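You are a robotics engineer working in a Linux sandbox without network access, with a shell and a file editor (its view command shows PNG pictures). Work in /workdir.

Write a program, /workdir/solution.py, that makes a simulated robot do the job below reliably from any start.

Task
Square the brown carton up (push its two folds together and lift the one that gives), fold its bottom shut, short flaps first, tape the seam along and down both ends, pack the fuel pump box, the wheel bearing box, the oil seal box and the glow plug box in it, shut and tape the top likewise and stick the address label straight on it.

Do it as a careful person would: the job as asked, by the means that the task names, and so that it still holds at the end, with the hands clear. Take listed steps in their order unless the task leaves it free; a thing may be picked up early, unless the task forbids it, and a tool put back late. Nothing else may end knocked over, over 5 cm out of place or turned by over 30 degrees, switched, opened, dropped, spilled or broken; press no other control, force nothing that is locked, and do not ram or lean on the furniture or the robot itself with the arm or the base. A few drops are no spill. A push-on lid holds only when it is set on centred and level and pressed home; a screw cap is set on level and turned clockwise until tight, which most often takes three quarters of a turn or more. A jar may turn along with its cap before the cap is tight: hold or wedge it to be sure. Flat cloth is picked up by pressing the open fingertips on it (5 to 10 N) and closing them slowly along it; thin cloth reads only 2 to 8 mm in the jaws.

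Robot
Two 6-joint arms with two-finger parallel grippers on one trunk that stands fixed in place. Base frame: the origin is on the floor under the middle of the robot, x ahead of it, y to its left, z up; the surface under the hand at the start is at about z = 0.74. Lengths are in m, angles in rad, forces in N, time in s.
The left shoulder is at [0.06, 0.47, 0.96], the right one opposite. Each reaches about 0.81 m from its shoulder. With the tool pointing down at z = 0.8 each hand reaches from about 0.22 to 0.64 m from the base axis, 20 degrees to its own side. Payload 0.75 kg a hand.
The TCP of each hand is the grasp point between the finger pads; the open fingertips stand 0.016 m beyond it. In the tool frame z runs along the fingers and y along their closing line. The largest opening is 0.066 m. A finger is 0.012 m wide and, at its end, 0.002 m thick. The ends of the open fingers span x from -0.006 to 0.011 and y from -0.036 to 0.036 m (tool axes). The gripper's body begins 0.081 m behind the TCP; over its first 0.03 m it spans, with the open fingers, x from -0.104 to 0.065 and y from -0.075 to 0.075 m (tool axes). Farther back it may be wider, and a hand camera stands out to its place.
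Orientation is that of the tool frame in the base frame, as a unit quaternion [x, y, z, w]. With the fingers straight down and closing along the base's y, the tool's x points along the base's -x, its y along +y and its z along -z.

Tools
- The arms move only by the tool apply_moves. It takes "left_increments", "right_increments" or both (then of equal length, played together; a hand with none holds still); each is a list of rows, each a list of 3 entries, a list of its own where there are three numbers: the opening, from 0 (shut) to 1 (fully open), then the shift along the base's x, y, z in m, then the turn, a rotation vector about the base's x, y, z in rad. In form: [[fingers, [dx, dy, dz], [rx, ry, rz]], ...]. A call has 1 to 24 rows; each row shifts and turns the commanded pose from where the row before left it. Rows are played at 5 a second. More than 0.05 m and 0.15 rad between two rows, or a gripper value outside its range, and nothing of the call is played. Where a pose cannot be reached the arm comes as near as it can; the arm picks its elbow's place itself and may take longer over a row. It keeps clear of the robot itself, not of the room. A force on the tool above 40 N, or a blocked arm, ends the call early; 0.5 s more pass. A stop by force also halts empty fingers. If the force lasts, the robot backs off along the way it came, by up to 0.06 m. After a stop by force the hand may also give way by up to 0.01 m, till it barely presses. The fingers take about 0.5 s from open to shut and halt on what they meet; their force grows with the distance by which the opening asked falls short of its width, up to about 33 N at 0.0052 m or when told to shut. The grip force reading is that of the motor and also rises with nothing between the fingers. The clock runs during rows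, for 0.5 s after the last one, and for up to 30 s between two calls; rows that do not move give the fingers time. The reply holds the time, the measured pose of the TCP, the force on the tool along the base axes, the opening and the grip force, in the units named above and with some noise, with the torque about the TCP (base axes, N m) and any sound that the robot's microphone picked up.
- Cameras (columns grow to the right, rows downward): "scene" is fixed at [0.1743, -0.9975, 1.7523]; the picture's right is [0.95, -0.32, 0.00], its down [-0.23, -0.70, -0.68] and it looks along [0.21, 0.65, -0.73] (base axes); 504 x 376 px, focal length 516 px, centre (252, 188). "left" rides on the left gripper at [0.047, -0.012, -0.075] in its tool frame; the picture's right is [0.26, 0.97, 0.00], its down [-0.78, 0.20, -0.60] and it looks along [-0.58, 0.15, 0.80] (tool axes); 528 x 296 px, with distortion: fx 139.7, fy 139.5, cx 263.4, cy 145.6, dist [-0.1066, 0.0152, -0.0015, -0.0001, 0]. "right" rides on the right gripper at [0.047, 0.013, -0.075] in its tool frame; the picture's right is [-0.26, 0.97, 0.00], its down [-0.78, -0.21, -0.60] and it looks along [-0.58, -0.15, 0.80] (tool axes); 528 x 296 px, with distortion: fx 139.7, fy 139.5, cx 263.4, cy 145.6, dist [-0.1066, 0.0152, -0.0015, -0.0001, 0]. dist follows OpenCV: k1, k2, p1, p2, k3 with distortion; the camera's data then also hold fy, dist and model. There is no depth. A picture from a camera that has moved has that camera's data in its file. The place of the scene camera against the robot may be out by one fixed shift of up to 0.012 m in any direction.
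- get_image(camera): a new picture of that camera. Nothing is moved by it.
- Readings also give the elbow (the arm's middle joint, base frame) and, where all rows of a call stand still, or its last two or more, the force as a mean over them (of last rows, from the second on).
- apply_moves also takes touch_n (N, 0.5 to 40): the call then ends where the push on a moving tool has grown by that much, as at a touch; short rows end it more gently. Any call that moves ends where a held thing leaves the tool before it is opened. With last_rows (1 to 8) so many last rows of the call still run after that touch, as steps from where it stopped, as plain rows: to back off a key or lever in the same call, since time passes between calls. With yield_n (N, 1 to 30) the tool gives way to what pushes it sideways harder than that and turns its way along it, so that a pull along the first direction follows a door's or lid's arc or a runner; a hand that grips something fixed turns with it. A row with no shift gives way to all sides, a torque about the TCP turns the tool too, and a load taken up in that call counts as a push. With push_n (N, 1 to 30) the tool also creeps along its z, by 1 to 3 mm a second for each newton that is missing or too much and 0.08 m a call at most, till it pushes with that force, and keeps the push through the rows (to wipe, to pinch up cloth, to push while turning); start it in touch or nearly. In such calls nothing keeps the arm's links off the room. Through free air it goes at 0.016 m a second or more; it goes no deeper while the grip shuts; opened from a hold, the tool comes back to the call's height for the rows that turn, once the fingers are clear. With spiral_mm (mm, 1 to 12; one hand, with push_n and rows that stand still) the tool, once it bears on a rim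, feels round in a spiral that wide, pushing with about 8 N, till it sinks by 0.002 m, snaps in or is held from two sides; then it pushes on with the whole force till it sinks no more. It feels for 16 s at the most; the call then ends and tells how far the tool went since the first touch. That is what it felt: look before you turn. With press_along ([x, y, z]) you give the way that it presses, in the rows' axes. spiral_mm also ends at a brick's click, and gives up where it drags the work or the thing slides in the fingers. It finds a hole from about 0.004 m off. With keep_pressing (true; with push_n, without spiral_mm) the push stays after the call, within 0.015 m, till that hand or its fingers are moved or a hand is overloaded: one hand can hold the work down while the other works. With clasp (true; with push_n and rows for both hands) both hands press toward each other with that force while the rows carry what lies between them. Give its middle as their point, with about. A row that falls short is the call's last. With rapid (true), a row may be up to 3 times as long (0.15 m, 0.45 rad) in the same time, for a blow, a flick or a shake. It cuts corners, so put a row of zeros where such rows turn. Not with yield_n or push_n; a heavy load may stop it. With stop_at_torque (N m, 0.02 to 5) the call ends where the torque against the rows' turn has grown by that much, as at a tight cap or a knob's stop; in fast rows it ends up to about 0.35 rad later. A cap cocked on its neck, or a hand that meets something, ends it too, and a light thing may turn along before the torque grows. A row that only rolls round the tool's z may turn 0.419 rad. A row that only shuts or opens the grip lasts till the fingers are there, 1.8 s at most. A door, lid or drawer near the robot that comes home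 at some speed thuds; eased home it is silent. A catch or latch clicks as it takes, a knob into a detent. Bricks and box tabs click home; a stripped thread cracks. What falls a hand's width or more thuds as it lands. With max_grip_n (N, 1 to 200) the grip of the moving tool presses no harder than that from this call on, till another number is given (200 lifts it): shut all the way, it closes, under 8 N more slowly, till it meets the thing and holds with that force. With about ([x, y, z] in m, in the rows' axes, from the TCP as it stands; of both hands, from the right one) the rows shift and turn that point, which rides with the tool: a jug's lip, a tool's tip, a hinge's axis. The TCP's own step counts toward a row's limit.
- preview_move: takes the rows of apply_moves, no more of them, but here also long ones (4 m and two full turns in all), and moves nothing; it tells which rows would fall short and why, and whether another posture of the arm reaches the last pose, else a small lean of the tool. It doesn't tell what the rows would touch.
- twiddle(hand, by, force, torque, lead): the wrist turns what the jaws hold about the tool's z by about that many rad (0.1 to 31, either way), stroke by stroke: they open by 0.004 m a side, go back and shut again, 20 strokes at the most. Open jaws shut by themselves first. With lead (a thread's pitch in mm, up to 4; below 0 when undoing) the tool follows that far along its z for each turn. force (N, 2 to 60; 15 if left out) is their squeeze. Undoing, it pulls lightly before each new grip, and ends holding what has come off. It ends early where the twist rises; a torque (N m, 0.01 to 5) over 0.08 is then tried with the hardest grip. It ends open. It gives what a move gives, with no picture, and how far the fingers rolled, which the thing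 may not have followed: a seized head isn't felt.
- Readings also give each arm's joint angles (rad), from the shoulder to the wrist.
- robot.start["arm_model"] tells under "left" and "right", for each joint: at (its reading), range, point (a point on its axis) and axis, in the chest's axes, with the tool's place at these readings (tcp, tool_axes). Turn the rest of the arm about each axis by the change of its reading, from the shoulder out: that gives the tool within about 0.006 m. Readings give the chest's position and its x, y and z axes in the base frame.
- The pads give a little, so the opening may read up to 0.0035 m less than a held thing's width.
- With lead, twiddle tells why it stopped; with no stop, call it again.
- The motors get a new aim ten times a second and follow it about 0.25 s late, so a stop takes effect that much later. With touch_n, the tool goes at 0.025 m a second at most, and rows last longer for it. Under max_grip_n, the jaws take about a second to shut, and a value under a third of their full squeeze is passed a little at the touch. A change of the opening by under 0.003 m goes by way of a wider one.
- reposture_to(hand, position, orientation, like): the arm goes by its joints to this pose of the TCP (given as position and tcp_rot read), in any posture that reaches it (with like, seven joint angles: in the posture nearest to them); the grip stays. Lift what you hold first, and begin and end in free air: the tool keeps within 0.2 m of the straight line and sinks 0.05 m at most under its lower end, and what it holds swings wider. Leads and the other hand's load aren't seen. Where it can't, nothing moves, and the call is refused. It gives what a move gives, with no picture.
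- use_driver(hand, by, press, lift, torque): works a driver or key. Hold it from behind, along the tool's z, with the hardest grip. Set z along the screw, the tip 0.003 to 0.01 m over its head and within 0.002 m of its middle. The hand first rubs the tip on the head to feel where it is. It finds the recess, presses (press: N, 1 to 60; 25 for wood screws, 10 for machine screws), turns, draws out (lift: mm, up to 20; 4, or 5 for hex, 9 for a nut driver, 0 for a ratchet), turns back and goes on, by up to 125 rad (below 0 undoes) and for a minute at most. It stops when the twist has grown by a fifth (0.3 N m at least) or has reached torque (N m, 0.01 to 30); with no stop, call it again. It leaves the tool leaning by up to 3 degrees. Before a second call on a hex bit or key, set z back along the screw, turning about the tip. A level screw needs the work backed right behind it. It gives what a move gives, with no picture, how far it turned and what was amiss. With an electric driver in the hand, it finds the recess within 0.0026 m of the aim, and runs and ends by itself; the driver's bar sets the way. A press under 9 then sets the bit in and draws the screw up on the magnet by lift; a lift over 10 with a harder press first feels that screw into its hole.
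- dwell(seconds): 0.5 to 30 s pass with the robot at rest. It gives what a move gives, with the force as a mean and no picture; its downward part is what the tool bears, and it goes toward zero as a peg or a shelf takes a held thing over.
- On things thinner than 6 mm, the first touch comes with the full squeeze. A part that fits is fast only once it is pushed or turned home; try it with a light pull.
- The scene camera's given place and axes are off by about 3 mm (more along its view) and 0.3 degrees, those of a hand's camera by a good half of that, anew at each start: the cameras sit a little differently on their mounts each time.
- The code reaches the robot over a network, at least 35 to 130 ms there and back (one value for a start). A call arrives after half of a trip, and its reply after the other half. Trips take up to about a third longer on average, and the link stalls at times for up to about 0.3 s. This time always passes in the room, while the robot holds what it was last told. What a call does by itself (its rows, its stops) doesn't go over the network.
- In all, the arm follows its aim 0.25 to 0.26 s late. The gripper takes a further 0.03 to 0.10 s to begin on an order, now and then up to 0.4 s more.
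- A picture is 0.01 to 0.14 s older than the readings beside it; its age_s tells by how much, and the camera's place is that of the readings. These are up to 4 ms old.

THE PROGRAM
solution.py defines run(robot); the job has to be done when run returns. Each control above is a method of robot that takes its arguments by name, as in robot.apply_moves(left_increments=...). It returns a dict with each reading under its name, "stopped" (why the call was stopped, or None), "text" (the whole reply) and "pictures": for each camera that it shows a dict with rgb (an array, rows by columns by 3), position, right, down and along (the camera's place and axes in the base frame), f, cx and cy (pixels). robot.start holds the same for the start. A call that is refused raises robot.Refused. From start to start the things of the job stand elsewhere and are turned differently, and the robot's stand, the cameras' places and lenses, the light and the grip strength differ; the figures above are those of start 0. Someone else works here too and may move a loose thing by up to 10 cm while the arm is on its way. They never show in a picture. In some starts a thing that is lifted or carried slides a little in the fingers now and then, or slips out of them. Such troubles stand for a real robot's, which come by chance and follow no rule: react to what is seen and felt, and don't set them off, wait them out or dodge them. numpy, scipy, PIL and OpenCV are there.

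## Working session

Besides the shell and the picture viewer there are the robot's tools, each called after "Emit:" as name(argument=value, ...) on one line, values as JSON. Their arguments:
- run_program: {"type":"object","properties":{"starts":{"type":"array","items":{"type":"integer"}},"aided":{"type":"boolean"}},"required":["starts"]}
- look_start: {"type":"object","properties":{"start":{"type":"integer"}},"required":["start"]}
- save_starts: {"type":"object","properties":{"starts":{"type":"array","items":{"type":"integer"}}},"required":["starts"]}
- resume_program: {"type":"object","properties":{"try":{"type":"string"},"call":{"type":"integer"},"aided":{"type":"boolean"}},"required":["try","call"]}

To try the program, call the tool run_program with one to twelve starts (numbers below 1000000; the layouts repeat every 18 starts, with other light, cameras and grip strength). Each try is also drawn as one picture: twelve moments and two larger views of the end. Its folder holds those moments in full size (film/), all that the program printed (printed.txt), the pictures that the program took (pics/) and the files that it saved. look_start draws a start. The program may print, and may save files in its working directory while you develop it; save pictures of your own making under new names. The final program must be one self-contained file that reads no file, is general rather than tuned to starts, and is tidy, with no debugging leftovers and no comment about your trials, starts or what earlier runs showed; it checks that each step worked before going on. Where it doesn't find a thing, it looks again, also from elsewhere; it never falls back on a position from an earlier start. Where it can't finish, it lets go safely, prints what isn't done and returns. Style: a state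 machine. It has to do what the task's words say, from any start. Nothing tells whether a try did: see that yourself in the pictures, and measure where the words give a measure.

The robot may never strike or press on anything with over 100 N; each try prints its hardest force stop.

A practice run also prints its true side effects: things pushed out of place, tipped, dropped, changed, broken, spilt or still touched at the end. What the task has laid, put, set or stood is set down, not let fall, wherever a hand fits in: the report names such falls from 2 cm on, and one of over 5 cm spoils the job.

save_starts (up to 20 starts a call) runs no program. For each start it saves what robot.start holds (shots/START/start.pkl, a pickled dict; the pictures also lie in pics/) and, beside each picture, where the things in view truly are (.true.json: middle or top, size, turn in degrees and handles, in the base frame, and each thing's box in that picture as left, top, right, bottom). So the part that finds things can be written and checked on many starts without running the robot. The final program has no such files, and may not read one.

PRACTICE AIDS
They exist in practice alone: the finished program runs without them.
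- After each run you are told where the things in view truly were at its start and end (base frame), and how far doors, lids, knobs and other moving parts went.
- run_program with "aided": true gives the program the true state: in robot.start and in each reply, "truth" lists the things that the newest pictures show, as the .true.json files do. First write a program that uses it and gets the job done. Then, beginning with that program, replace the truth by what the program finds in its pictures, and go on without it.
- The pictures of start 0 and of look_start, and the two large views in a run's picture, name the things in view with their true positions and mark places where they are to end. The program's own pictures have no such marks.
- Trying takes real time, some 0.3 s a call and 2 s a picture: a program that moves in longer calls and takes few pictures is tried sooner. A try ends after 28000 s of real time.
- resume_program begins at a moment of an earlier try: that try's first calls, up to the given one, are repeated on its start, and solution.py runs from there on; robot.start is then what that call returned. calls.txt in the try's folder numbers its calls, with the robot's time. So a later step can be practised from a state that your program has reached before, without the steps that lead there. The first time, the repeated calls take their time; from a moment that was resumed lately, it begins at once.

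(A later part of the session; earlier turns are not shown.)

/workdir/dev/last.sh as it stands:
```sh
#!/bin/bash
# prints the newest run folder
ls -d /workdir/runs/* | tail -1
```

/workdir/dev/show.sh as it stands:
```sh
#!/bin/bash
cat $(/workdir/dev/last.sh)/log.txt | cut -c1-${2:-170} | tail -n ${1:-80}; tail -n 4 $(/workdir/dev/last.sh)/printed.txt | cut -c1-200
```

Emit:
resume_program(try="043_start1", call=238, aided=true)

```text
start 1: the program ran to its end; ended at 349 s after 12 calls; force stops 0; side effects: sp gun is still touched; picture: runs/044_start1/film.png
truly, at the start (base frame, m): brown carton middle [0.425, -0.127, 0.742], turned -90.0 degrees; fuel pump box middle [0.378, 0.225, 0.76], turned -78.0 degrees; brown carton inside top [0.38, -0.127, 0.818], turned -90.0 degrees; wheel bearing box middle [0.574, 0.017, 0.752], turned 171.0 degrees; oil seal box middle [0.428, 0.103, 0.756], turned -112.0 degrees; glow plug box middle [0.301, 0.192, 0.754], turned -104.0 degrees; address label middle [0.56, 0.133, 0.815], turned -90.0 degrees; brown carton back wall middle [0.425, -0.277, 0.751], turned to 178.0 degrees (shut 90.0, open 0.0); brown carton back top flap middle [0.514, -0.277, 0.751], turned to 0.0 degrees (shut 90.0, open 0.0); brown carton back bottom flap middle [0.336, -0.277, 0.751], turned to 0.0 degrees (shut 90.0, open 0.0); brown carton front top flap middle [0.514, -0.127, 0.742], turned to 0.0 degrees (shut 90.0, open 0.0); brown carton left wall middle [0.425, -0.092, 0.748], turned to 2.0 degrees (shut 90.0, open 0.0); brown carton left top flap middle [0.51, -0.092, 0.748], turned to 0.0 degrees (shut 90.0, open 0.0); brown carton front bottom flap middle [0.336, -0.127, 0.742], turned to 0.0 degrees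 (shut 90.0, open 0.0); brown carton left bottom flap middle [0.34, -0.092, 0.748], turned to 0.0 degrees (shut 90.0, open 0.0); red tape gun middle [0.464, -0.543, 0.769], turned 10.0 degrees
truly, at the end (base frame, m): brown carton middle [0.342, -0.053, 0.866], turned -179.0 degrees; fuel pump box middle [0.378, 0.225, 0.76], turned -78.0 degrees; wheel bearing box middle [0.574, 0.02, 0.752], turned 173.0 degrees; oil seal box middle [0.428, 0.103, 0.756], turned -112.0 degrees; glow plug box middle [0.301, 0.192, 0.754], turned -104.0 degrees; address label middle [0.56, 0.133, 0.815], turned -90.0 degrees; red tape gun middle [0.264, -0.141, 1.146], turned -4.0 degrees; brown carton front bottom flap middle [0.342, -0.091, 0.917], turned to 90.2 degrees (shut 90.0, open 0.0); brown carton right wall middle [0.229, -0.131, 0.866], turned to 88.9 degrees (shut 90.0, open 0.0); brown carton back bottom flap middle [0.341, -0.168, 0.917], turned to 90.3 degrees (shut 90.0, open 0.0); brown carton front top flap middle [0.342, -0.053, 0.778], turned to 0.3 degrees (shut 90.0, open 0.0); brown carton left wall middle [0.453, -0.128, 0.866], turned to 88.9 degrees (shut 90.0, open 0.0); brown carton right top flap middle [0.23, -0.131, 0.782], turned to 0.7 degrees (shut 90.0, open 0.0); brown carton left top flap middle [0.454, -0.128, 0.782], turned to -0.9 degrees (shut 90.0, open 0.0); label feeder middle [0.586, 0.133, 0.777], turned -90.0 degrees
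truly, parts that move: brown carton back wall turns from 90 (shut) to 0 (open) degrees: 178 at the start, 90.9 to 178 on the way, 91.1 at the end; brown carton back top flap turns from 90 (shut) to 0 (open) degrees: 0 at the start, 0 to 0 on the way, 0 at the end; brown carton back bottom flap turns from 90 (shut) to 0 (open) degrees: 0 at the start, 0 to 90.3 on the way, 90.3 at the end; brown carton front top flap turns from 90 (shut) to 0 (open) degrees: 0 at the start, -6.7 to 0.3 on the way, 0.3 at the end; brown carton left wall turns from 90 (shut) to 0 (open) degrees: 2 at the start, 2 to 88.9 on the way, 88.9 at the end; brown carton left top flap turns from 90 (shut) to 0 (open) degrees: 0 at the start, -0.9 to 0 on the way, -0.9 at the end; brown carton front bottom flap turns from 90 (shut) to 0 (open) degrees: 0 at the start, 0 to 90.3 on the way, 90.2 at the end; brown carton left bottom flap turns from 90 (shut) to 0 (open) degrees: 0 at the start, 0 to 0 on the way, 0 at the end
```

```bash
cd /workdir; rm v/a.png; dev/show.sh 48 400; L=$(dev/last.sh); python3 - <<E
import cv2,glob,numpy as np
f=sorted(glob.glob('$L/pics/*left.png'))[-5:]
ims=[cv2.resize(cv2.imread(x)[::-1,::-1][60:296,120:400],None,fx=1.8,fy=1.8,interpolation=cv2.INTER_CUBIC) for x in f]
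s=cv2.imread(sorted(glob.glob('$L/pics/*scene.png'))[-1])[20:256,170:450]; ims.append(cv2.resize(s,None,fx=1.8,fy=1.8))
while len(ims)<6: ims.append(ims[0]*0)
cv2.imwrite('v/a.png',np.vstack([np.hstack(ims[:3]),np.hstack(ims[3:])]))
E
```

```text
 #239 l (329,18,965) e(-1,-2,-15) r(2,1,-0) F(2,-3,-2) w0.0 
   TRUTH left off #241 o(342,-131,866) u(-1.00,-0.01,-0.00) az-179 w(-0.00,-0.00,1.00) th=88.9 bb=90 bt=9 fb=90 lb=90 lt=-1 rb=90 [8 1]
   GUN roller (381,-141,930) X(0.54,0.00,-0.84) Z(0.00,-1.00,0.00) in hand (-152,-18,125) pivot 40 T(-0.06,-0.56,0.04)
=== left off at call 241
['stopped', 'text', 'time_s', 'left_position', 'left_tcp_rot', 'left_contact_force', 'left_torque', 'left_gripper_width', 'left_finger_force', 'left_joint angles', 'left_elbow', 'right_position', 'right_tcp_rot', 'right_contact_force', 'right_torque', 'right_gripper_width', 'right_finger_force', 'right_joint angles', 'right_elbow', "left joints allow a turn about the tool's z of", 'chest position'
      NOTE heard: rip, rip
 #242 r (256,-142,1111) e(5,-1,1) r(-0,-1,-0) F(2,2,4) w21.6 
   TRUTH drag #243 o(341,-130,866) u(-1.00,-0.01,-0.00) az-179 w(-0.00,-0.00,1.00) th=88.9 bb=90 bt=9 fb=90 lb=90 lt=-1 rb=90 [8 1]
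   GUN roller (335,-142,930) X(0.55,-0.00,-0.83) Z(0.00,-1.00,0.00) in hand (-150,-17,126) pivot 40 T(-0.06,-0.54,0.05)
 #244 r (250,-144,1126) e(-1,-4,-18) r(-2,2,-0) F(-1,-2,-6) w21.6 
   TRUTH lift #245 o(341,-130,866) u(-1.00,-0.01,-0.00) az-179 w(-0.00,0.00,1.00) th=88.9 bb=90 bt=9 fb=90 lb=90 lt=-1 rb=90 [8 1]
   GUN roller (315,-149,940) X(0.49,-0.02,-0.87) Z(-0.01,-1.00,0.02) in hand (-150,-22,127) pivot 41 T(0.04,0.20,-0.02)
 #246 r (250,-142,1157) e(-1,-2,-17) r(-2,2,-0) F(-0,-1,-5) w21.6 
   TRUTH lift #247 o(341,-130,866) u(-1.00,-0.01,-0.00) az-179 w(-0.00,0.00,1.00) th=88.9 bb=90 bt=9 fb=90 lb=90 lt=-1 rb=90 [8 1]
   GUN roller (314,-147,971) X(0.48,-0.02,-0.88) Z(-0.01,-1.00,0.02) in hand (-150,-23,126) pivot 40 T(0.05,0.20,0.03)
 #248 r (223,-140,1183) e(2,1,-22) r(-3,2,-1) F(1,-0,-6) w21.6 
   TRUTH lift #250 o(341,-130,866) u(-1.00,-0.01,-0.00) az-179 w(-0.00,0.00,1.00) th=88.9 bb=90 bt=9 fb=90 lb=90 lt=-1 rb=90 [9 1]
   GUN roller (286,-146,997) X(0.47,-0.03,-0.88) Z(0.01,-1.00,0.03) in hand (-148,-23,127) pivot 41 T(0.06,0.19,0.02)
```

View /workdir/v/a.png

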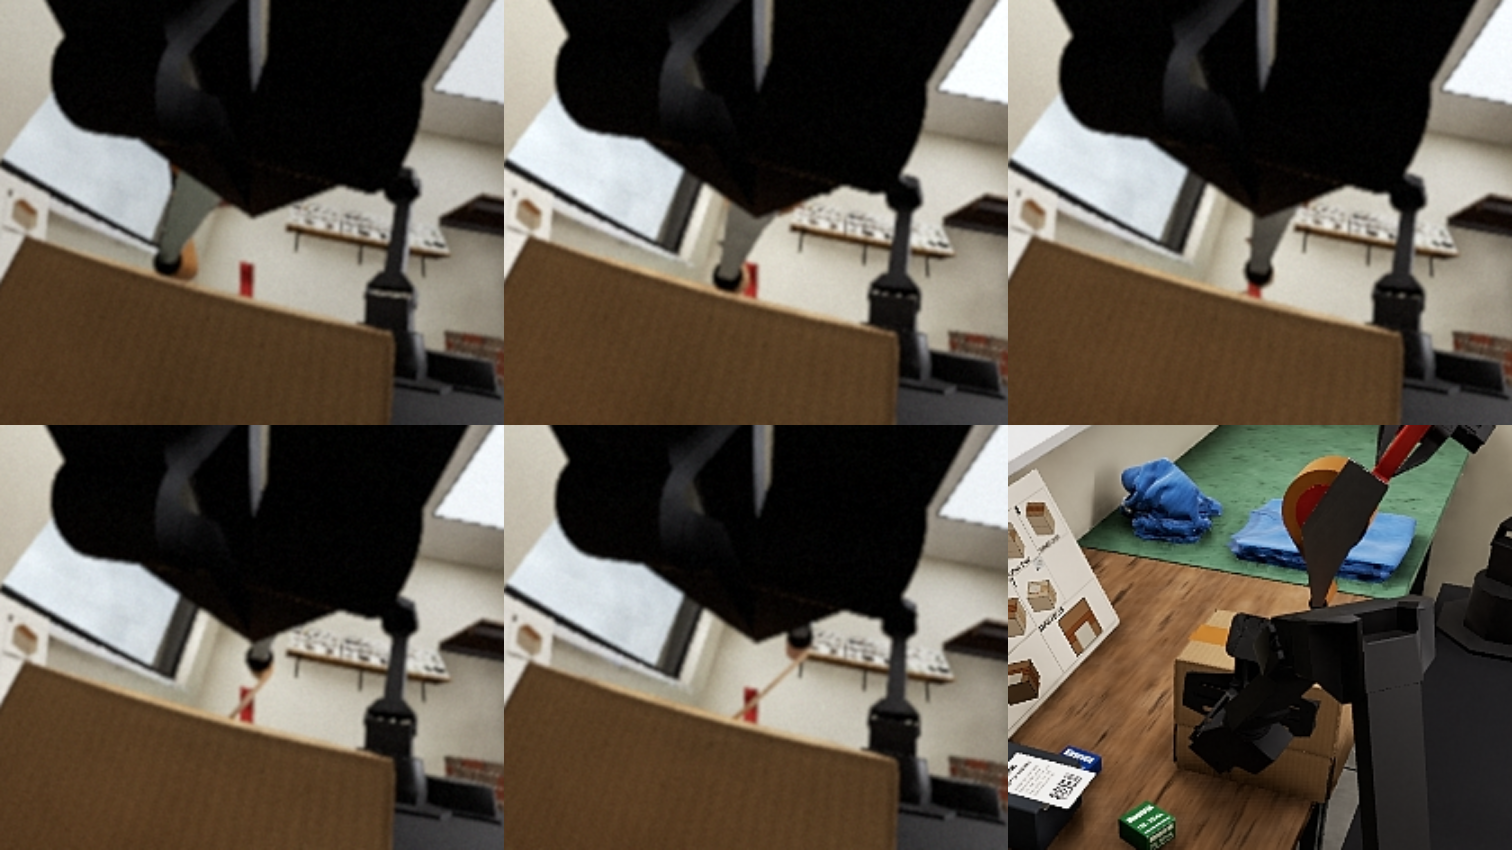

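```bash
cd /workdir; ls; ls dev runs | head -120; cat dev/mk.sh dev/show.sh dev/last.sh; cat dev/s3.py; cat dev/g7.py | tail -60
```

```text
__pycache__
dev
pics
runs
shots
solution.py
start0
v
dev:
cam.py
dry.py
e1.py
e2.py
e3.py
e4.py
e5.py
e6.py
e7.py
e8.py
f1.py
f2.py
f3.py
g1.py
g2.py
g3.py
g4.py
g5.py
g6.py
g7.py
kin.py
last.sh
layouts.py
lib0.py
lib1.py
mk.sh
off.py
resume.txt
s1.py
s2.py
s3.py
show.sh
tile.py

runs:
002_start1
003_start1
004_start1
005_start1
006_start1
007_start1
008_start0
009_start16
010_start16
011_start16
012_start16
013_start16
014_start16
015_start16
016_start16
017_start1
018_start1
019_start1
020_start1
021_start1
022_start1
023_start1
024_start1
025_start1
026_start1
027_start1
028_start1
029_start1
030_start1
031_start1
032_start1
033_start1
034_start1
035_start1
036_start1
037_start1
038_start1
039_start1
040_start1
041_start1
042_start1
043_start1
044_start1
#!/bin/bash
# mk.sh exp.py [try call]
cd /workdir/dev
(sed '/^if __name__/,$d' kin.py; cat lib1.py; cat $1) > ../solution.py
if [ -n "$2" ]; then echo "$2 $3" > resume.txt; else rm -f resume.txt; fi
python3 -m py_compile ../solution.py
#!/bin/bash
cat $(/workdir/dev/last.sh)/log.txt | cut -c1-${2:-170} | tail -n ${1:-80}; tail -n 4 $(/workdir/dev/last.sh)/printed.txt | cut -c1-200
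#!/bin/bash
# prints the newest run folder
ls -d /workdir/runs/* | tail -1
ROLLER=V(0.142,-0.051,0.0); HANDLE=V(-0.0934,-0.017,0)
def gunaxes(gam,way=-1,az=0.0):
    """X to the nose, Y trailing; gam: the handle's lean toward the travel"""
    t=hdir(az)*way; x=-Z*np.cos(rad(gam))-t*np.sin(rad(gam)); y=-t*np.cos(rad(gam))+Z*np.sin(rad(gam))
    return np.column_stack([x,y,np.cross(x,y)])
def guninfo(b,tag='',cams=('scene',),fit=True):
    c=truth(b,tag,cams); p,R=b.meas('right')
    for n,t in b.things.items():
        if n=='red tape gun':
            o=np.array(t['centre']); G0=R@b.ctx['G'][1]
            def res(x):
                G=mat(x)@G0; return np.r_[(o+G@HANDLE-t['handles'][0])*1000,(deg(np.arccos(G[2,2]))-t['tilt'])*1.5,x*2]
            G=mat(least_squares(res,np.zeros(3)).x)@G0
            if fit: b.ctx['G']=(R.T@(o+G@ROLLER-p),R.T@G); b.save()
            print(f"   GUN roller {mm(o+G@ROLLER)} X{fm(G[:,0],2)} Z{fm(G[:,2],2)} in hand {mm(R.T@(o+G@ROLLER-p))} pivot {deg(np.arcsin((R.T@G)[2,0])):.0f} T{fm(b.last['right_torque'],2)}")
        elif 'tape' in n: print('   TAPE',t)
    return c
def gunpose(b,p,G):
    o,A=b.ctx['G']; R=G@A.T; return (np.asarray(p)-R@o,R)
ROLLER=V(0.142,-0.051,0.0); HANDLE=V(-0.0934,-0.017,0)
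def gunaxes(gam,way=-1,az=0.0):
    """X to the nose, Y trailing; gam: the handle's lean toward the travel"""
    t=hdir(az)*way; x=-Z*np.cos(rad(gam))-t*np.sin(rad(gam)); y=-t*np.cos(rad(gam))+Z*np.sin(rad(gam))
    return np.column_stack([x,y,np.cross(x,y)])
def guninfo(b,tag='',cams=('scene',),fit=True):
    c=truth(b,tag,cams); p,R=b.meas('right')
    for n,t in b.things.items():
        if n=='red tape gun':
            o=np.array(t['centre']); G0=R@b.ctx['G'][1]
            def res(x):
                G=mat(x)@G0; return np.r_[(o+G@HANDLE-t['handles'][0])*1000,(deg(np.arccos(G[2,2]))-t['tilt'])*1.5,x*2]
            G=mat(least_squares(res,np.zeros(3)).x)@G0
            if fit: b.ctx['G']=(R.T@(o+G@ROLLER-p),R.T@G); b.save()
            print(f"   GUN roller {mm(o+G@ROLLER)} X{fm(G[:,0],2)} Z{fm(G[:,2],2)} in hand {mm(R.T@(o+G@ROLLER-p))} pivot {deg(np.arcsin((R.T@G)[2,0])):.0f} T{fm(b.last['right_torque'],2)}")
        elif 'tape' in n: print('   TAPE',t)
    return c
def gunpose(b,p,G):
    o,A=b.ctx['G']; R=G@A.T; return (np.asarray(p)-R@o,R)
def run(robot):
    b=Bot(robot); y=-0.141
    def to(x,z,gam,**k): b.move(right=gunpose(b,V(x,y,z),gunaxes(gam)),**k)
    b.move(left=[(b.cmd['left'][0]+Z*0.07,),(V(0.33,0.02,0.98),tool(-85,85,0))],step=0.02,turn=0.1); guninfo(b,'left off',('scene','left')); b.mark('left off')
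    print([k for k in b.last])
    b.by('right',-X*0.05,step=0.006); guninfo(b,'drag',('left',))
    b.by('right',Z*0.035,step=0.006); guninfo(b,'lift',('left',))
    b.by('right',Z*0.03,step=0.006); guninfo(b,'lift',('left',))
    b.by('right',Z*0.03-X*0.03,step=0.006); guninfo(b,'lift',('left','scene'))
```

```bash
cd /workdir; cat dev/lib1.py; cat dev/kin.py
```

```text
import time, pickle, cv2, re, glob, builtins, os
from scipy.optimize import least_squares
_LOG=open('log.txt','w')
def print(*a,**k): builtins.print(*a,file=_LOG,flush=True,**k)
DOWN=np.array([[-1.,0,0],[0,1,0],[0,0,-1]]); X,Y,Z=np.eye(3); rad=np.radians; deg=np.degrees
def V(*a): return np.array(a,float)
def rv(R): return Rot.from_matrix(R).as_rotvec()
def mat(v): return Rot.from_rotvec(v).as_matrix()
def unit(v):
    v=np.asarray(v,float); return v/np.linalg.norm(v)
def frame(z,y):
    z=unit(z); y=np.asarray(y,float); y=unit(y-z*(y@z)); return np.column_stack([np.cross(y,z),y,z])
def fm(v,d=0): return '('+','.join(f'{x:.{d}f}' for x in v)+')'
def mm(v): return fm(np.asarray(v)*1000)
def tool(az,tilt,roll=0.0): return Rz(rad(az))@Ry(-rad(tilt))@DOWN@Rz(rad(roll))
def hdir(az): return V(np.cos(rad(az)),np.sin(rad(az)),0)
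def tip(p,R): return np.asarray(p,float)-R[:,2]*0.016
def low(p,R,g=1.0):
    y=R[:,1]*(1 if R[2,1]<0 else -1)
    return np.asarray(p,float)-R[:,2]*0.016-y*0.033*g
def ik_near(side,p,R,q0):
    s=SIGN[side]; w=np.asarray(p)-R[:,2]*HAND-SH[side]
    az=np.arctan2(w[1],w[0]); r=np.hypot(w[0],w[1]); d=np.linalg.norm(w)
    c=(d*d-UP*UP-FORE*FORE)/(2*UP*FORE)
    if abs(c)>1: return None
    b=np.arccos(c); a=np.arctan2(r,w[2])-np.arctan2(FORE*np.sin(b),UP+FORE*np.cos(b))
    q1=a-OFF; q2=b+OFF
    M=(Rz(az)@Ry(q1+q2)).T@R
    best=None
    for sg in (1,-1):
        q4=sg*np.arccos(np.clip(M[2,2],-1,1))
        q3=np.arctan2(sg*M[1,2],sg*M[0,2]); q5=np.arctan2(sg*M[2,1],-sg*M[2,0])
        q=np.array([s*az,q1,q2,s*q3,q4,s*q5]); q=q0+(q-q0+np.pi)%(2*np.pi)-np.pi
        if best is None or np.abs(q-q0).sum()<np.abs(best-q0).sum(): best=q
    return best
def margin(q): return min((q-LIM[:,0]).min(),(LIM[:,1]-q).min(),abs(q[4]),q[2]-OFF)
def follow(side,q,poses):
    """least margin along straight moves through poses, and the last joints"""
    m=9.0; p0,R0=fk(side,q)
    for p1,R1,*_ in poses:
        dr=rv(R1@R0.T); n=int(max(1,np.linalg.norm(p1-p0)/0.02,np.linalg.norm(dr)/0.06))
        for i in range(1,n+1):
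            q2=ik_near(side,p0+(p1-p0)*i/n,mat(dr*i/n)@R0,q)
            if q2 is None: return -1.0,q
            if np.abs(q2-q).max()>0.6: return -2.0,q2
            q=q2; m=min(m,margin(q))
            if m<0: return m,q
        p0,R0=p1,R1
    return m,q
class Bot:
    def __init__(s,robot):
        s.r=robot; s.last=robot.start; s.n=0; s.quiet=False; s.ctx={}
        s.cmd={h:list(s.meas(h)) for h in ('left','right')}
        s.grip={h:min(1.0,s.last[h+'_gripper_width']/0.066) for h in ('left','right')}
        s.hist=[]
        if os.path.exists('/workdir/dev/resume.txt'):
            t,n=open('/workdir/dev/resume.txt').read().split(); s.n=int(n)
            s.hist=[h for h in pickle.load(open(f'/workdir/runs/{t}/states.pkl','rb')) if h[0]<=s.n]
            _,s.cmd,s.grip,s.ctx,s.last=pickle.loads(pickle.dumps(s.hist[-1]))
    def save(s):
        s.hist.append(pickle.loads(pickle.dumps((s.n,s.cmd,s.grip,s.ctx,{k:v for k,v in s.last.items() if k not in('pictures','truth')}))))
        pickle.dump(s.hist,open('states.pkl','wb'))
    def mark(s,name): s.save(); print(f'=== {name} at call {s.n}')
    def meas(s,h): return np.array(s.last[h+'_position']),Rot.from_quat(s.last[h+'_tcp_rot']).as_matrix()
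    def q(s,h): return six(s.last[h+'_joint angles'])
    def F(s,h): return np.array(s.last[h+'_contact_force'])
    def width(s,h): return s.last[h+'_gripper_width']
    def move(s,step=0.04,turn=0.14,tag='',hold=0,**kw):
        """each hand: one target (p,R,g) or a list of them"""
        tg={h:kw.pop(h) for h in ('left','right') if h in kw}
        for h in tg:
            out=[]; cur=[*s.cmd[h],s.grip[h]]
            for t in (tg[h] if isinstance(tg[h],list) else [tg[h]]):
                t=list(t)+[None]*2; cur=[c if v is None else (np.asarray(v,float) if i<2 else v) for i,(c,v) in enumerate(zip(cur,t))]; out.append(cur)
            tg[h]=out
            m,q=follow(h,s.q(h),out)
            if m<0.05: print('   PATH',tag,h,round(m,2),fm(q,2))
        k=max(len(t) for t in tg.values()); rows={h:[] for h in tg}; prev={h:[*s.cmd[h],s.grip[h]] for h in tg}
        for j in range(k):
            nx={h:t[min(j,len(t)-1)] for h,t in tg.items()}
            d={h:(nx[h][0]-prev[h][0],rv(nx[h][1]@prev[h][1].T)) for h in tg}
            n=int(max(max(1,np.ceil(np.linalg.norm(a)/step),np.ceil(np.linalg.norm(b)/turn)) for a,b in d.values()))
            for h in tg: rows[h]+=[[float(prev[h][2]+(nx[h][2]-prev[h][2])*(i+1)/n),(d[h][0]/n).tolist(),(d[h][1]/n).tolist()] for i in range(n)]
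            prev=nx
        for h in tg: rows[h]+=[[float(prev[h][2]),[0,0,0],[0,0,0]]]*hold
        for i in range(0,len(rows[h]),24):
            s.last=s.r.apply_moves(**{h+'_increments':rows[h][i:i+24] for h in tg},**kw)
            s.n+=1; s.notes()
            if s.last['stopped']: break
        for h,t in prev.items():
            s.cmd[h]=[t[0],t[1]]; s.grip[h]=t[2]
            p,R=s.meas(h)
            if not s.quiet: print(f"{tag} #{s.n} {h[0]} {mm(p)} e{mm(p-t[0])} r{fm(deg(rv(R@t[1].T)))} F{fm(s.F(h))} w{s.width(h)*1000:.1f} {s.last['stopped'] or ''}")
            if s.last['stopped'] or any(k.startswith(h+' hand out of reach') for k in s.last): s.cmd[h]=[p,R]
        s.save()
        if any('out of reach' in k for k in s.last): raise RuntimeError('short')
        return s.last
    def by(s,h,d,g=None,**kw): return s.move(**{h:(s.cmd[h][0]+d,None,g)},**kw)
    def notes(s):
        for l in s.last['text'].split('\n'):
            if not re.match(r"(time_s|left_|right_|chest |(left|right) joints allow)",l): print('      NOTE',l[:200])
    def pic(s,c):
        r=s.r.get_image(camera=c); s.n+=1; s.save(); return r
    def goto(s,h,poses,g=None,tag=''):
        """joint move to poses[0] in a posture from which the rest can be followed"""
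        p,R=poses[0][:2]
        c=[(min(follow(h,q,poses[1:])[0],margin(q),0.4)-0.01*np.abs(q-s.q(h)).sum(),q) for q in ik(h,p,R)]
        if not c: print('   NO IK',h,mm(p)); raise RuntimeError('no ik')
        m,q=max(c,key=lambda t:t[0])
        s.last=s.r.reposture_to(hand=h,position=[float(v) for v in p],orientation=Rot.from_matrix(R).as_quat().tolist(),like=np.insert(q,2,0).tolist()); s.n+=1; s.notes()
        s.cmd[h]=[np.asarray(p,float),R]; s.save()
        print(f"{tag} #{s.n} {h[0]} J {mm(s.meas(h)[0])} e{mm(s.meas(h)[0]-p)} q{fm(s.q(h),2)} margin {m:.2f}")
        if g is not None and g!=s.grip[h]: s.move(**{h:(None,None,g)})
    def settle(s,n=4,tol=0.001,tag='',**tg):
        """drive the measured pose to the target"""
        qt,s.quiet=s.quiet,True
        for i in range(n):
            e={h:(t[0]-s.meas(h)[0],rv(t[1]@s.meas(h)[1].T)) for h,t in tg.items()}
            if all(np.abs(a).max()<tol and np.abs(b).max()<0.02 for a,b in e.values()): break
            s.move(**{h:(s.cmd[h][0]+a*0.8,mat(b*0.5)@s.cmd[h][1]) for h,(a,b) in e.items()})
        s.quiet=qt
        for h,t in tg.items(): print(f"{tag} #{s.n} {h[0]} settled {i} off{mm(s.meas(h)[0]-t[0])} r{fm(deg(rv(s.meas(h)[1]@t[1].T)))} F{fm(s.F(h))}")
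    def feel(s,h,d=-Z,step=0.004,lim=6.0,n=20):
        qt,s.quiet=s.quiet,True
        for i in range(n):
            s.by(h,d*step)
            if -s.F(h)@d>lim: break
        s.quiet=qt; print(f'feel #{s.n}',h,mm(s.meas(h)[0]),'e',mm(s.meas(h)[0]-s.cmd[h][0]),fm(s.F(h)))
LONG,SHORT,T,FLAP=0.22,0.15,0.0035,0.076
WALLS=('front','right','back','left'); HALF={'front':0.0505,'back':0.0505,'left':0.047,'right':0.047}
class Carton:
    """o: middle; R: columns u (A to B), n, w (toward the bottom flaps)"""
    def __init__(s,o,R,th,fl=None): s.o,s.R,s.th,s.fl=o,R,th,fl or {}
    def corner(s,k,w=0.0):
        e=V(np.cos(rad(s.th)),np.sin(rad(s.th)),0)*SHORT/2; a=X*LONG/2
        return s.o+s.R@([-a-e,a-e,a+e,-a+e]['ABCD'.index(k) if isinstance(k,str) else k%4]+Z*w)
    def wall(s,n):
        i=WALLS.index(n); P,Q=s.corner(i),s.corner(i+1); e=unit(Q-P); out=np.cross(e,s.R[:,2])
        return (P+Q)/2+out*T/2,e,out
    def flap(s,n,end,r=FLAP,a=None,along=0.0):
        c,e,out=s.wall(n); w=s.R[:,2]*(1 if end=='bottom' else -1); a=rad(s.fl.get((n,end),0.0) if a is None else a)
        return c+w*HALF[n]+(w*np.cos(a)-out*np.sin(a))*r+e*along
def truth(b,tag='',cams=('scene',)):
    d={}
    for c in cams: d.update({t['name']:t for t in b.pic(c).get('truth',[])})
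    b.things=d; old=b.ctx.get('c'); fl=dict(old[3]) if old else {}; th=old[2] if old else 2.0
    parts=[]
    for n,t in d.items():
        w=n.split()
        if n=='brown carton': parts.append(('front',None,t))
        elif n.startswith('brown carton') and 'now' in t:
            if w[3]=='wall': parts.append((w[2],None,t)); th=180-t['now'] if w[2]=='back' else t['now']
            else: parts.append((w[2],w[3],t)); fl[w[2],w[3]]=t['now']
    if not parts: print('   no carton seen'); return Carton(*old) if old else None
    def res(x):
        c=Carton(x[:3],mat(x[3:]),th,fl); r=[]
        for n,end,t in parts:
            r+=list((c.wall(n)[0] if end is None else c.flap(n,end,FLAP/2))-t['centre'])
        return r
    best=min((least_squares(res,np.r_[parts[0][2]['centre'],rv(R0)]) for R0 in ([old[1]] if old else [])+[np.column_stack([-Y,Z,-X]),np.column_stack([-Y,X,Z])]),key=lambda r:r.cost)
    c=Carton(best.x[:3],mat(best.x[3:]),th,fl); b.ctx['c']=(c.o,c.R,th,fl); b.save()
    print(f"   TRUTH {tag} #{b.n} o{mm(c.o)} u{fm(c.R[:,0],2)} az{deg(np.arctan2(c.R[1,0],c.R[0,0])):.0f} w{fm(c.R[:,2],2)} th={th:.1f} "+' '.join(f'{n[0]}{e[0]}={a:.0f}' for (n,e),a in sorted(fl.items()) if abs(a)>0.7)+f' [{len(parts)} {np.abs(best.fun).max()*1000:.0f}]')
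    return c
def axes(al,inc):
    u=hdir(al); ax=hdir(al+90); w=-ax*np.cos(rad(inc))+Z*np.sin(rad(inc)); return np.column_stack([u,np.cross(w,u),w])
def flaphand(A,psi,cam=-1):
    u,n,w=A.T; z=-w*np.cos(rad(psi))-u*np.sin(rad(psi)); R=frame(z,n)
    return R if R[:,0]@u*cam>0 else frame(z,-n)
def azim(v): return deg(np.arctan2(v[1],v[0]))
import numpy as np
from scipy.spatial.transform import Rotation as Rot
SIGN={'left':-1.0,'right':1.0}
SH={'left':np.array([0.06,0.47,0.96]),'right':np.array([0.06,-0.47,0.96])}
UP=np.hypot(0.3,0.06); OFF=np.arctan2(0.06,0.3); FORE=0.3; HAND=0.2
LIM=np.array([[-3.054,3.054],[-1.815,1.2217],[0.035,3.106],[-3.054,3.054],[-1.8326,2.199],[-3.054,3.054]])
def Rz(a):
    c,s=np.cos(a),np.sin(a); return np.array([[c,-s,0],[s,c,0],[0,0,1.]])
def Ry(a):
    c,s=np.cos(a),np.sin(a); return np.array([[c,0,s],[0,1.,0],[-s,0,c]])
def Rx(a):
    c,s=np.cos(a),np.sin(a); return np.array([[1.,0,0],[0,c,-s],[0,s,c]])
def six(q):
    q=np.asarray(q,float)
    return q if len(q)==6 else q[[0,1,3,4,5,6]]
def fk(side,q,full=False):
    q=six(q); s=SIGN[side]
    R0=Rz(s*q[0]); e=SH[side]+R0@Ry(q[1]+OFF)@[0,0,UP]
    R1=R0@Ry(q[1]+q[2]); w=e+R1@[0,0,FORE]
    R=R1@Rz(s*q[3])@Ry(q[4])@Rz(s*q[5])
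    p=w+R@[0,0,HAND]
    return (p,R,e,w) if full else (p,R)
def ik(side,p,R,margin=0.0):
    s=SIGN[side]; w=np.asarray(p)-R[:,2]*HAND-SH[side]
    az=np.arctan2(w[1],w[0]); r=np.hypot(w[0],w[1]); d=np.linalg.norm(w)
    c=(d*d-UP*UP-FORE*FORE)/(2*UP*FORE)
    if abs(c)>1: return []
    b=np.arccos(c); a=np.arctan2(r,w[2])-np.arctan2(FORE*np.sin(b),UP+FORE*np.cos(b))
    q1=a-OFF; q2=b+OFF
    M=(Rz(az)@Ry(q1+q2)).T@R
    out=[]
    for sg in (1,-1):
        q4=sg*np.arccos(np.clip(M[2,2],-1,1))
        q3=np.arctan2(sg*M[1,2],sg*M[0,2]); q5=np.arctan2(sg*M[2,1],-sg*M[2,0])
        q=np.array([s*az,q1,q2,s*q3,q4,s*q5])
        if np.all(q>=LIM[:,0]+margin) and np.all(q<=LIM[:,1]-margin): out.append(q)
    return out
if __name__=='__main__':
    import pickle
    for i in range(0,18,3):
        st=pickle.load(open(f'../shots/{i}/start.pkl','rb'))
        for sd in ('left','right'):
            q=st[sd+'_joint angles']; p,R=fk(sd,q)
            print(i,sd,np.round(p-st[sd+'_position'],4),np.round(Rot.from_matrix(R.T@Rot.from_quat(st[sd+'_tcp_rot']).as_matrix()).as_rotvec(),3),np.round(ik(sd,p,R)[0]-six(q),4))
```

```bash
cd /workdir; ls v | head -80; ls runs/044_start1 runs/044_start1/pics runs/044_start1/film; cat runs/044_start1/log.txt | cut -c1-200; cat dev/tile.py; cat dev/s2.py
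```

```text
a.png
b.png
card.png
grid0.png
grid1.png
gun.png
h.png
out.png
s0.png
runs/044_start1:
calls.txt
film
film.png
log.txt
pics
printed.txt
solution.py
states.pkl

runs/044_start1/film:
00_325s.png
01_325s.png
02_340s.png
03_340s.png
04_340s.png
05_340s.png
06_349s.png
07_349s.png
08_349s.png
09_349s.png
10_349s.png
11_349s.png

runs/044_start1/pics:
288_scene.json
288_scene.png
289_left.json
289_left.png
291_left.json
291_left.png
293_left.json
293_left.png
295_left.json
295_left.png
297_left.json
297_left.png
298_scene.json
298_scene.png
 #239 l (329,18,965) e(-1,-2,-15) r(2,1,-0) F(2,-3,-2) w0.0 
   TRUTH left off #241 o(342,-131,866) u(-1.00,-0.01,-0.00) az-179 w(-0.00,-0.00,1.00) th=88.9 bb=90 bt=9 fb=90 lb=90 lt=-1 rb=90 [8 1]
   GUN roller (381,-141,930) X(0.54,0.00,-0.84) Z(0.00,-1.00,0.00) in hand (-152,-18,125) pivot 40 T(-0.06,-0.56,0.04)
=== left off at call 241
['stopped', 'text', 'time_s', 'left_position', 'left_tcp_rot', 'left_contact_force', 'left_torque', 'left_gripper_width', 'left_finger_force', 'left_joint angles', 'left_elbow', 'right_position', 'rig
      NOTE heard: rip, rip
 #242 r (256,-142,1111) e(5,-1,1) r(-0,-1,-0) F(2,2,4) w21.6 
   TRUTH drag #243 o(341,-130,866) u(-1.00,-0.01,-0.00) az-179 w(-0.00,-0.00,1.00) th=88.9 bb=90 bt=9 fb=90 lb=90 lt=-1 rb=90 [8 1]
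   GUN roller (335,-142,930) X(0.55,-0.00,-0.83) Z(0.00,-1.00,0.00) in hand (-150,-17,126) pivot 40 T(-0.06,-0.54,0.05)
 #244 r (250,-144,1126) e(-1,-4,-18) r(-2,2,-0) F(-1,-2,-6) w21.6 
   TRUTH lift #245 o(341,-130,866) u(-1.00,-0.01,-0.00) az-179 w(-0.00,0.00,1.00) th=88.9 bb=90 bt=9 fb=90 lb=90 lt=-1 rb=90 [8 1]
   GUN roller (315,-149,940) X(0.49,-0.02,-0.87) Z(-0.01,-1.00,0.02) in hand (-150,-22,127) pivot 41 T(0.04,0.20,-0.02)
 #246 r (250,-142,1157) e(-1,-2,-17) r(-2,2,-0) F(-0,-1,-5) w21.6 
   TRUTH lift #247 o(341,-130,866) u(-1.00,-0.01,-0.00) az-179 w(-0.00,0.00,1.00) th=88.9 bb=90 bt=9 fb=90 lb=90 lt=-1 rb=90 [8 1]
   GUN roller (314,-147,971) X(0.48,-0.02,-0.88) Z(-0.01,-1.00,0.02) in hand (-150,-23,126) pivot 40 T(0.05,0.20,0.03)
 #248 r (223,-140,1183) e(2,1,-22) r(-3,2,-1) F(1,-0,-6) w21.6 
   TRUTH lift #250 o(341,-130,866) u(-1.00,-0.01,-0.00) az-179 w(-0.00,0.00,1.00) th=88.9 bb=90 bt=9 fb=90 lb=90 lt=-1 rb=90 [9 1]
   GUN roller (286,-146,997) X(0.47,-0.03,-0.88) Z(0.01,-1.00,0.03) in hand (-148,-23,127) pivot 41 T(0.06,0.19,0.02)
#!/usr/bin/env python3
import sys,cv2,numpy as np,os
# tile.py out cols scale files...
out,cols,sc=sys.argv[1],int(sys.argv[2]),float(sys.argv[3])
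ims=[]
for f in sys.argv[4:]:
    crop=None
    if '@' in f: f,c=f.split('@'); crop=list(map(int,c.split(',')))
    im=cv2.imread(f)
    if crop: im=im[crop[1]:crop[3],crop[0]:crop[2]]
    im=cv2.resize(im,None,fx=sc,fy=sc,interpolation=cv2.INTER_CUBIC if sc>1 else cv2.INTER_AREA)
    cv2.putText(im,os.path.basename(f)[:-4],(3,14),0,0.5,(0,255,255),1)
    ims.append(im)
h=max(i.shape[0] for i in ims); w=max(i.shape[1] for i in ims)
rows=(len(ims)+cols-1)//cols
g=np.zeros((rows*h,cols*w,3),np.uint8)
for k,im in enumerate(ims): g[k//cols*h:k//cols*h+im.shape[0],k%cols*w:k%cols*w+im.shape[1]]=im
cv2.imwrite('/workdir/v/'+out+'.png',g)
def rake(b,n,end='bottom',t=30,h='right',side=None,along=0.0):
    c=Carton(*b.ctx['c']); H=c.flap(n,end,0,along=along); i=-c.wall(n)[2]; i=unit(i*[1,1,0]); short=n in('left','right')
    a0=rad(c.fl.get((n,end),0)); ex,ez=76*np.sin(a0),76*np.cos(a0)
    R=frame(-Z*np.cos(rad(t))-i*np.sin(rad(t)),i)
    if R[:,0]@(Y if side is None else side)<0: R=R@Rz(np.pi)
    P=lambda x,z: tip(H+i*x/1000+Z*z/1000,R)
    b.goto(h,[(P(ex-20,115),R),(P(-20,60),R),(P(45,30),R),(P(45,-20),R)],0.0)
    b.quiet=True
    b.move(**{h:(P(ex-20,85),)}); b.settle(n=1,**{h:(P(ex-20,80),R)}); b.feel(h,lim=4)
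    off=b.cmd[h][0]-P(ex-20,64)
    go=lambda *xz,step=0.008: b.move(step=step,**{h:[(P(x,z)+off,) for x,z in xz]})
    b.quiet=False
    go((ex-18,60),(8,53)); truth(b,'20')
    go((28,42),(45,28)); truth(b,'53')
    if short: go((53,13),(55,-2),(40,-10),(20,-16)); truth(b,'deep')
    else: go((53,13),(55,-4)); truth(b,'90')
    b.last=b.r.dwell(seconds=5); b.n+=1
    go((35,120),step=0.03); truth(b,'free'); b.mark('raked '+n)
def side_hand(az,tilt,camdir):
    R=tool(az,tilt,90)
    return R if R[:,0]@camdir>0 else R@Rz(np.pi)
def st_long1(b,end='bottom'):
    c=Carton(*b.ctx['c']); n='front' if c.wall('front')[2][1]>0 else 'back'
    e=c.R[:,0]*np.sign(c.R[0,0]); i=-c.wall(n)[2]; i=unit(i*[1,1,0])
    M=(c.flap('left',end)+c.flap('right',end))/2+i*0.03; zh=c.flap('left',end,0)[2]
    R=frame(-Z,e); R=R if R[1,0]>0 else R@Rz(np.pi)
    H=c.flap(n,end,0)-e*0.05
    L=lambda x,z,t: (tip(H+i*x/1000+Z*z/1000,side_hand(-80,t,X)),side_hand(-80,t,X))
    b.goto('left',[L(-30,130,88),L(20,90,88),L(70,50,70),L(60,0,55)],0.0)
    b.goto('right',[(tip(M+Z*0.1,R),R),(tip(M-Z*0.04,R),R)],0.3)
    b.move(right=(tip(M+Z*0.01,R),)); b.settle(right=(tip(M-Z*0.012,R),R),n=2)
    b.move(right=(None,None,1.0),hold=2); truth(b,'spread',('scene','right'))
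    b.by('right',-Z*(M[2]-zh+0.002),0.88,step=0.005); truth(b,'both down',('scene','right')); b.mark('both down')
    b.move(left=L(20,115,88)); b.settle(left=L(20,105,88),n=1); b.feel('left',lim=4); off=b.cmd['left'][0]-L(20,86,88)[0]
    go=lambda *p,step=0.008: b.move(step=step,left=[(L(*q)[0]+off,L(*q)[1]) for q in p])
    go((22,76,88),(48,66,85)); truth(b,'20')
    go((66,44,75)); truth(b,'45'); b.mark('45')
    b.move(right=(None,None,0.3),hold=1); b.by('right',Z*0.12+i*0.05); truth(b,'out')
    go((70,10,65),(66,-16,58)); truth(b,'90'); b.last=b.r.dwell(seconds=5); b.n+=1
    go((40,90,65),step=0.03); truth(b,'free'); b.mark('long1')
def st_bar(b,end='bottom',along=-0.06,press=0.028):
    c=Carton(*b.ctx['c']); e=c.R[:,0]*np.sign(c.R[0,0])
    S=(c.flap('front',end,0)+c.flap('back',end,0))/2+e*along
    R=side_hand(-80,62,X); P=lambda z: tip(S+hdir(-80)*0.022+Z*z,R)
    b.goto('left',[(P(0.09),R),(P(-0.02),R)],0.0)
    b.move(left=(P(0.065),)); b.settle(left=(P(0.055),R),n=1)
    b.by('left',-Z*(0.05+press),step=0.008); truth(b,'bar',('scene','left')); b.mark('bar')
```

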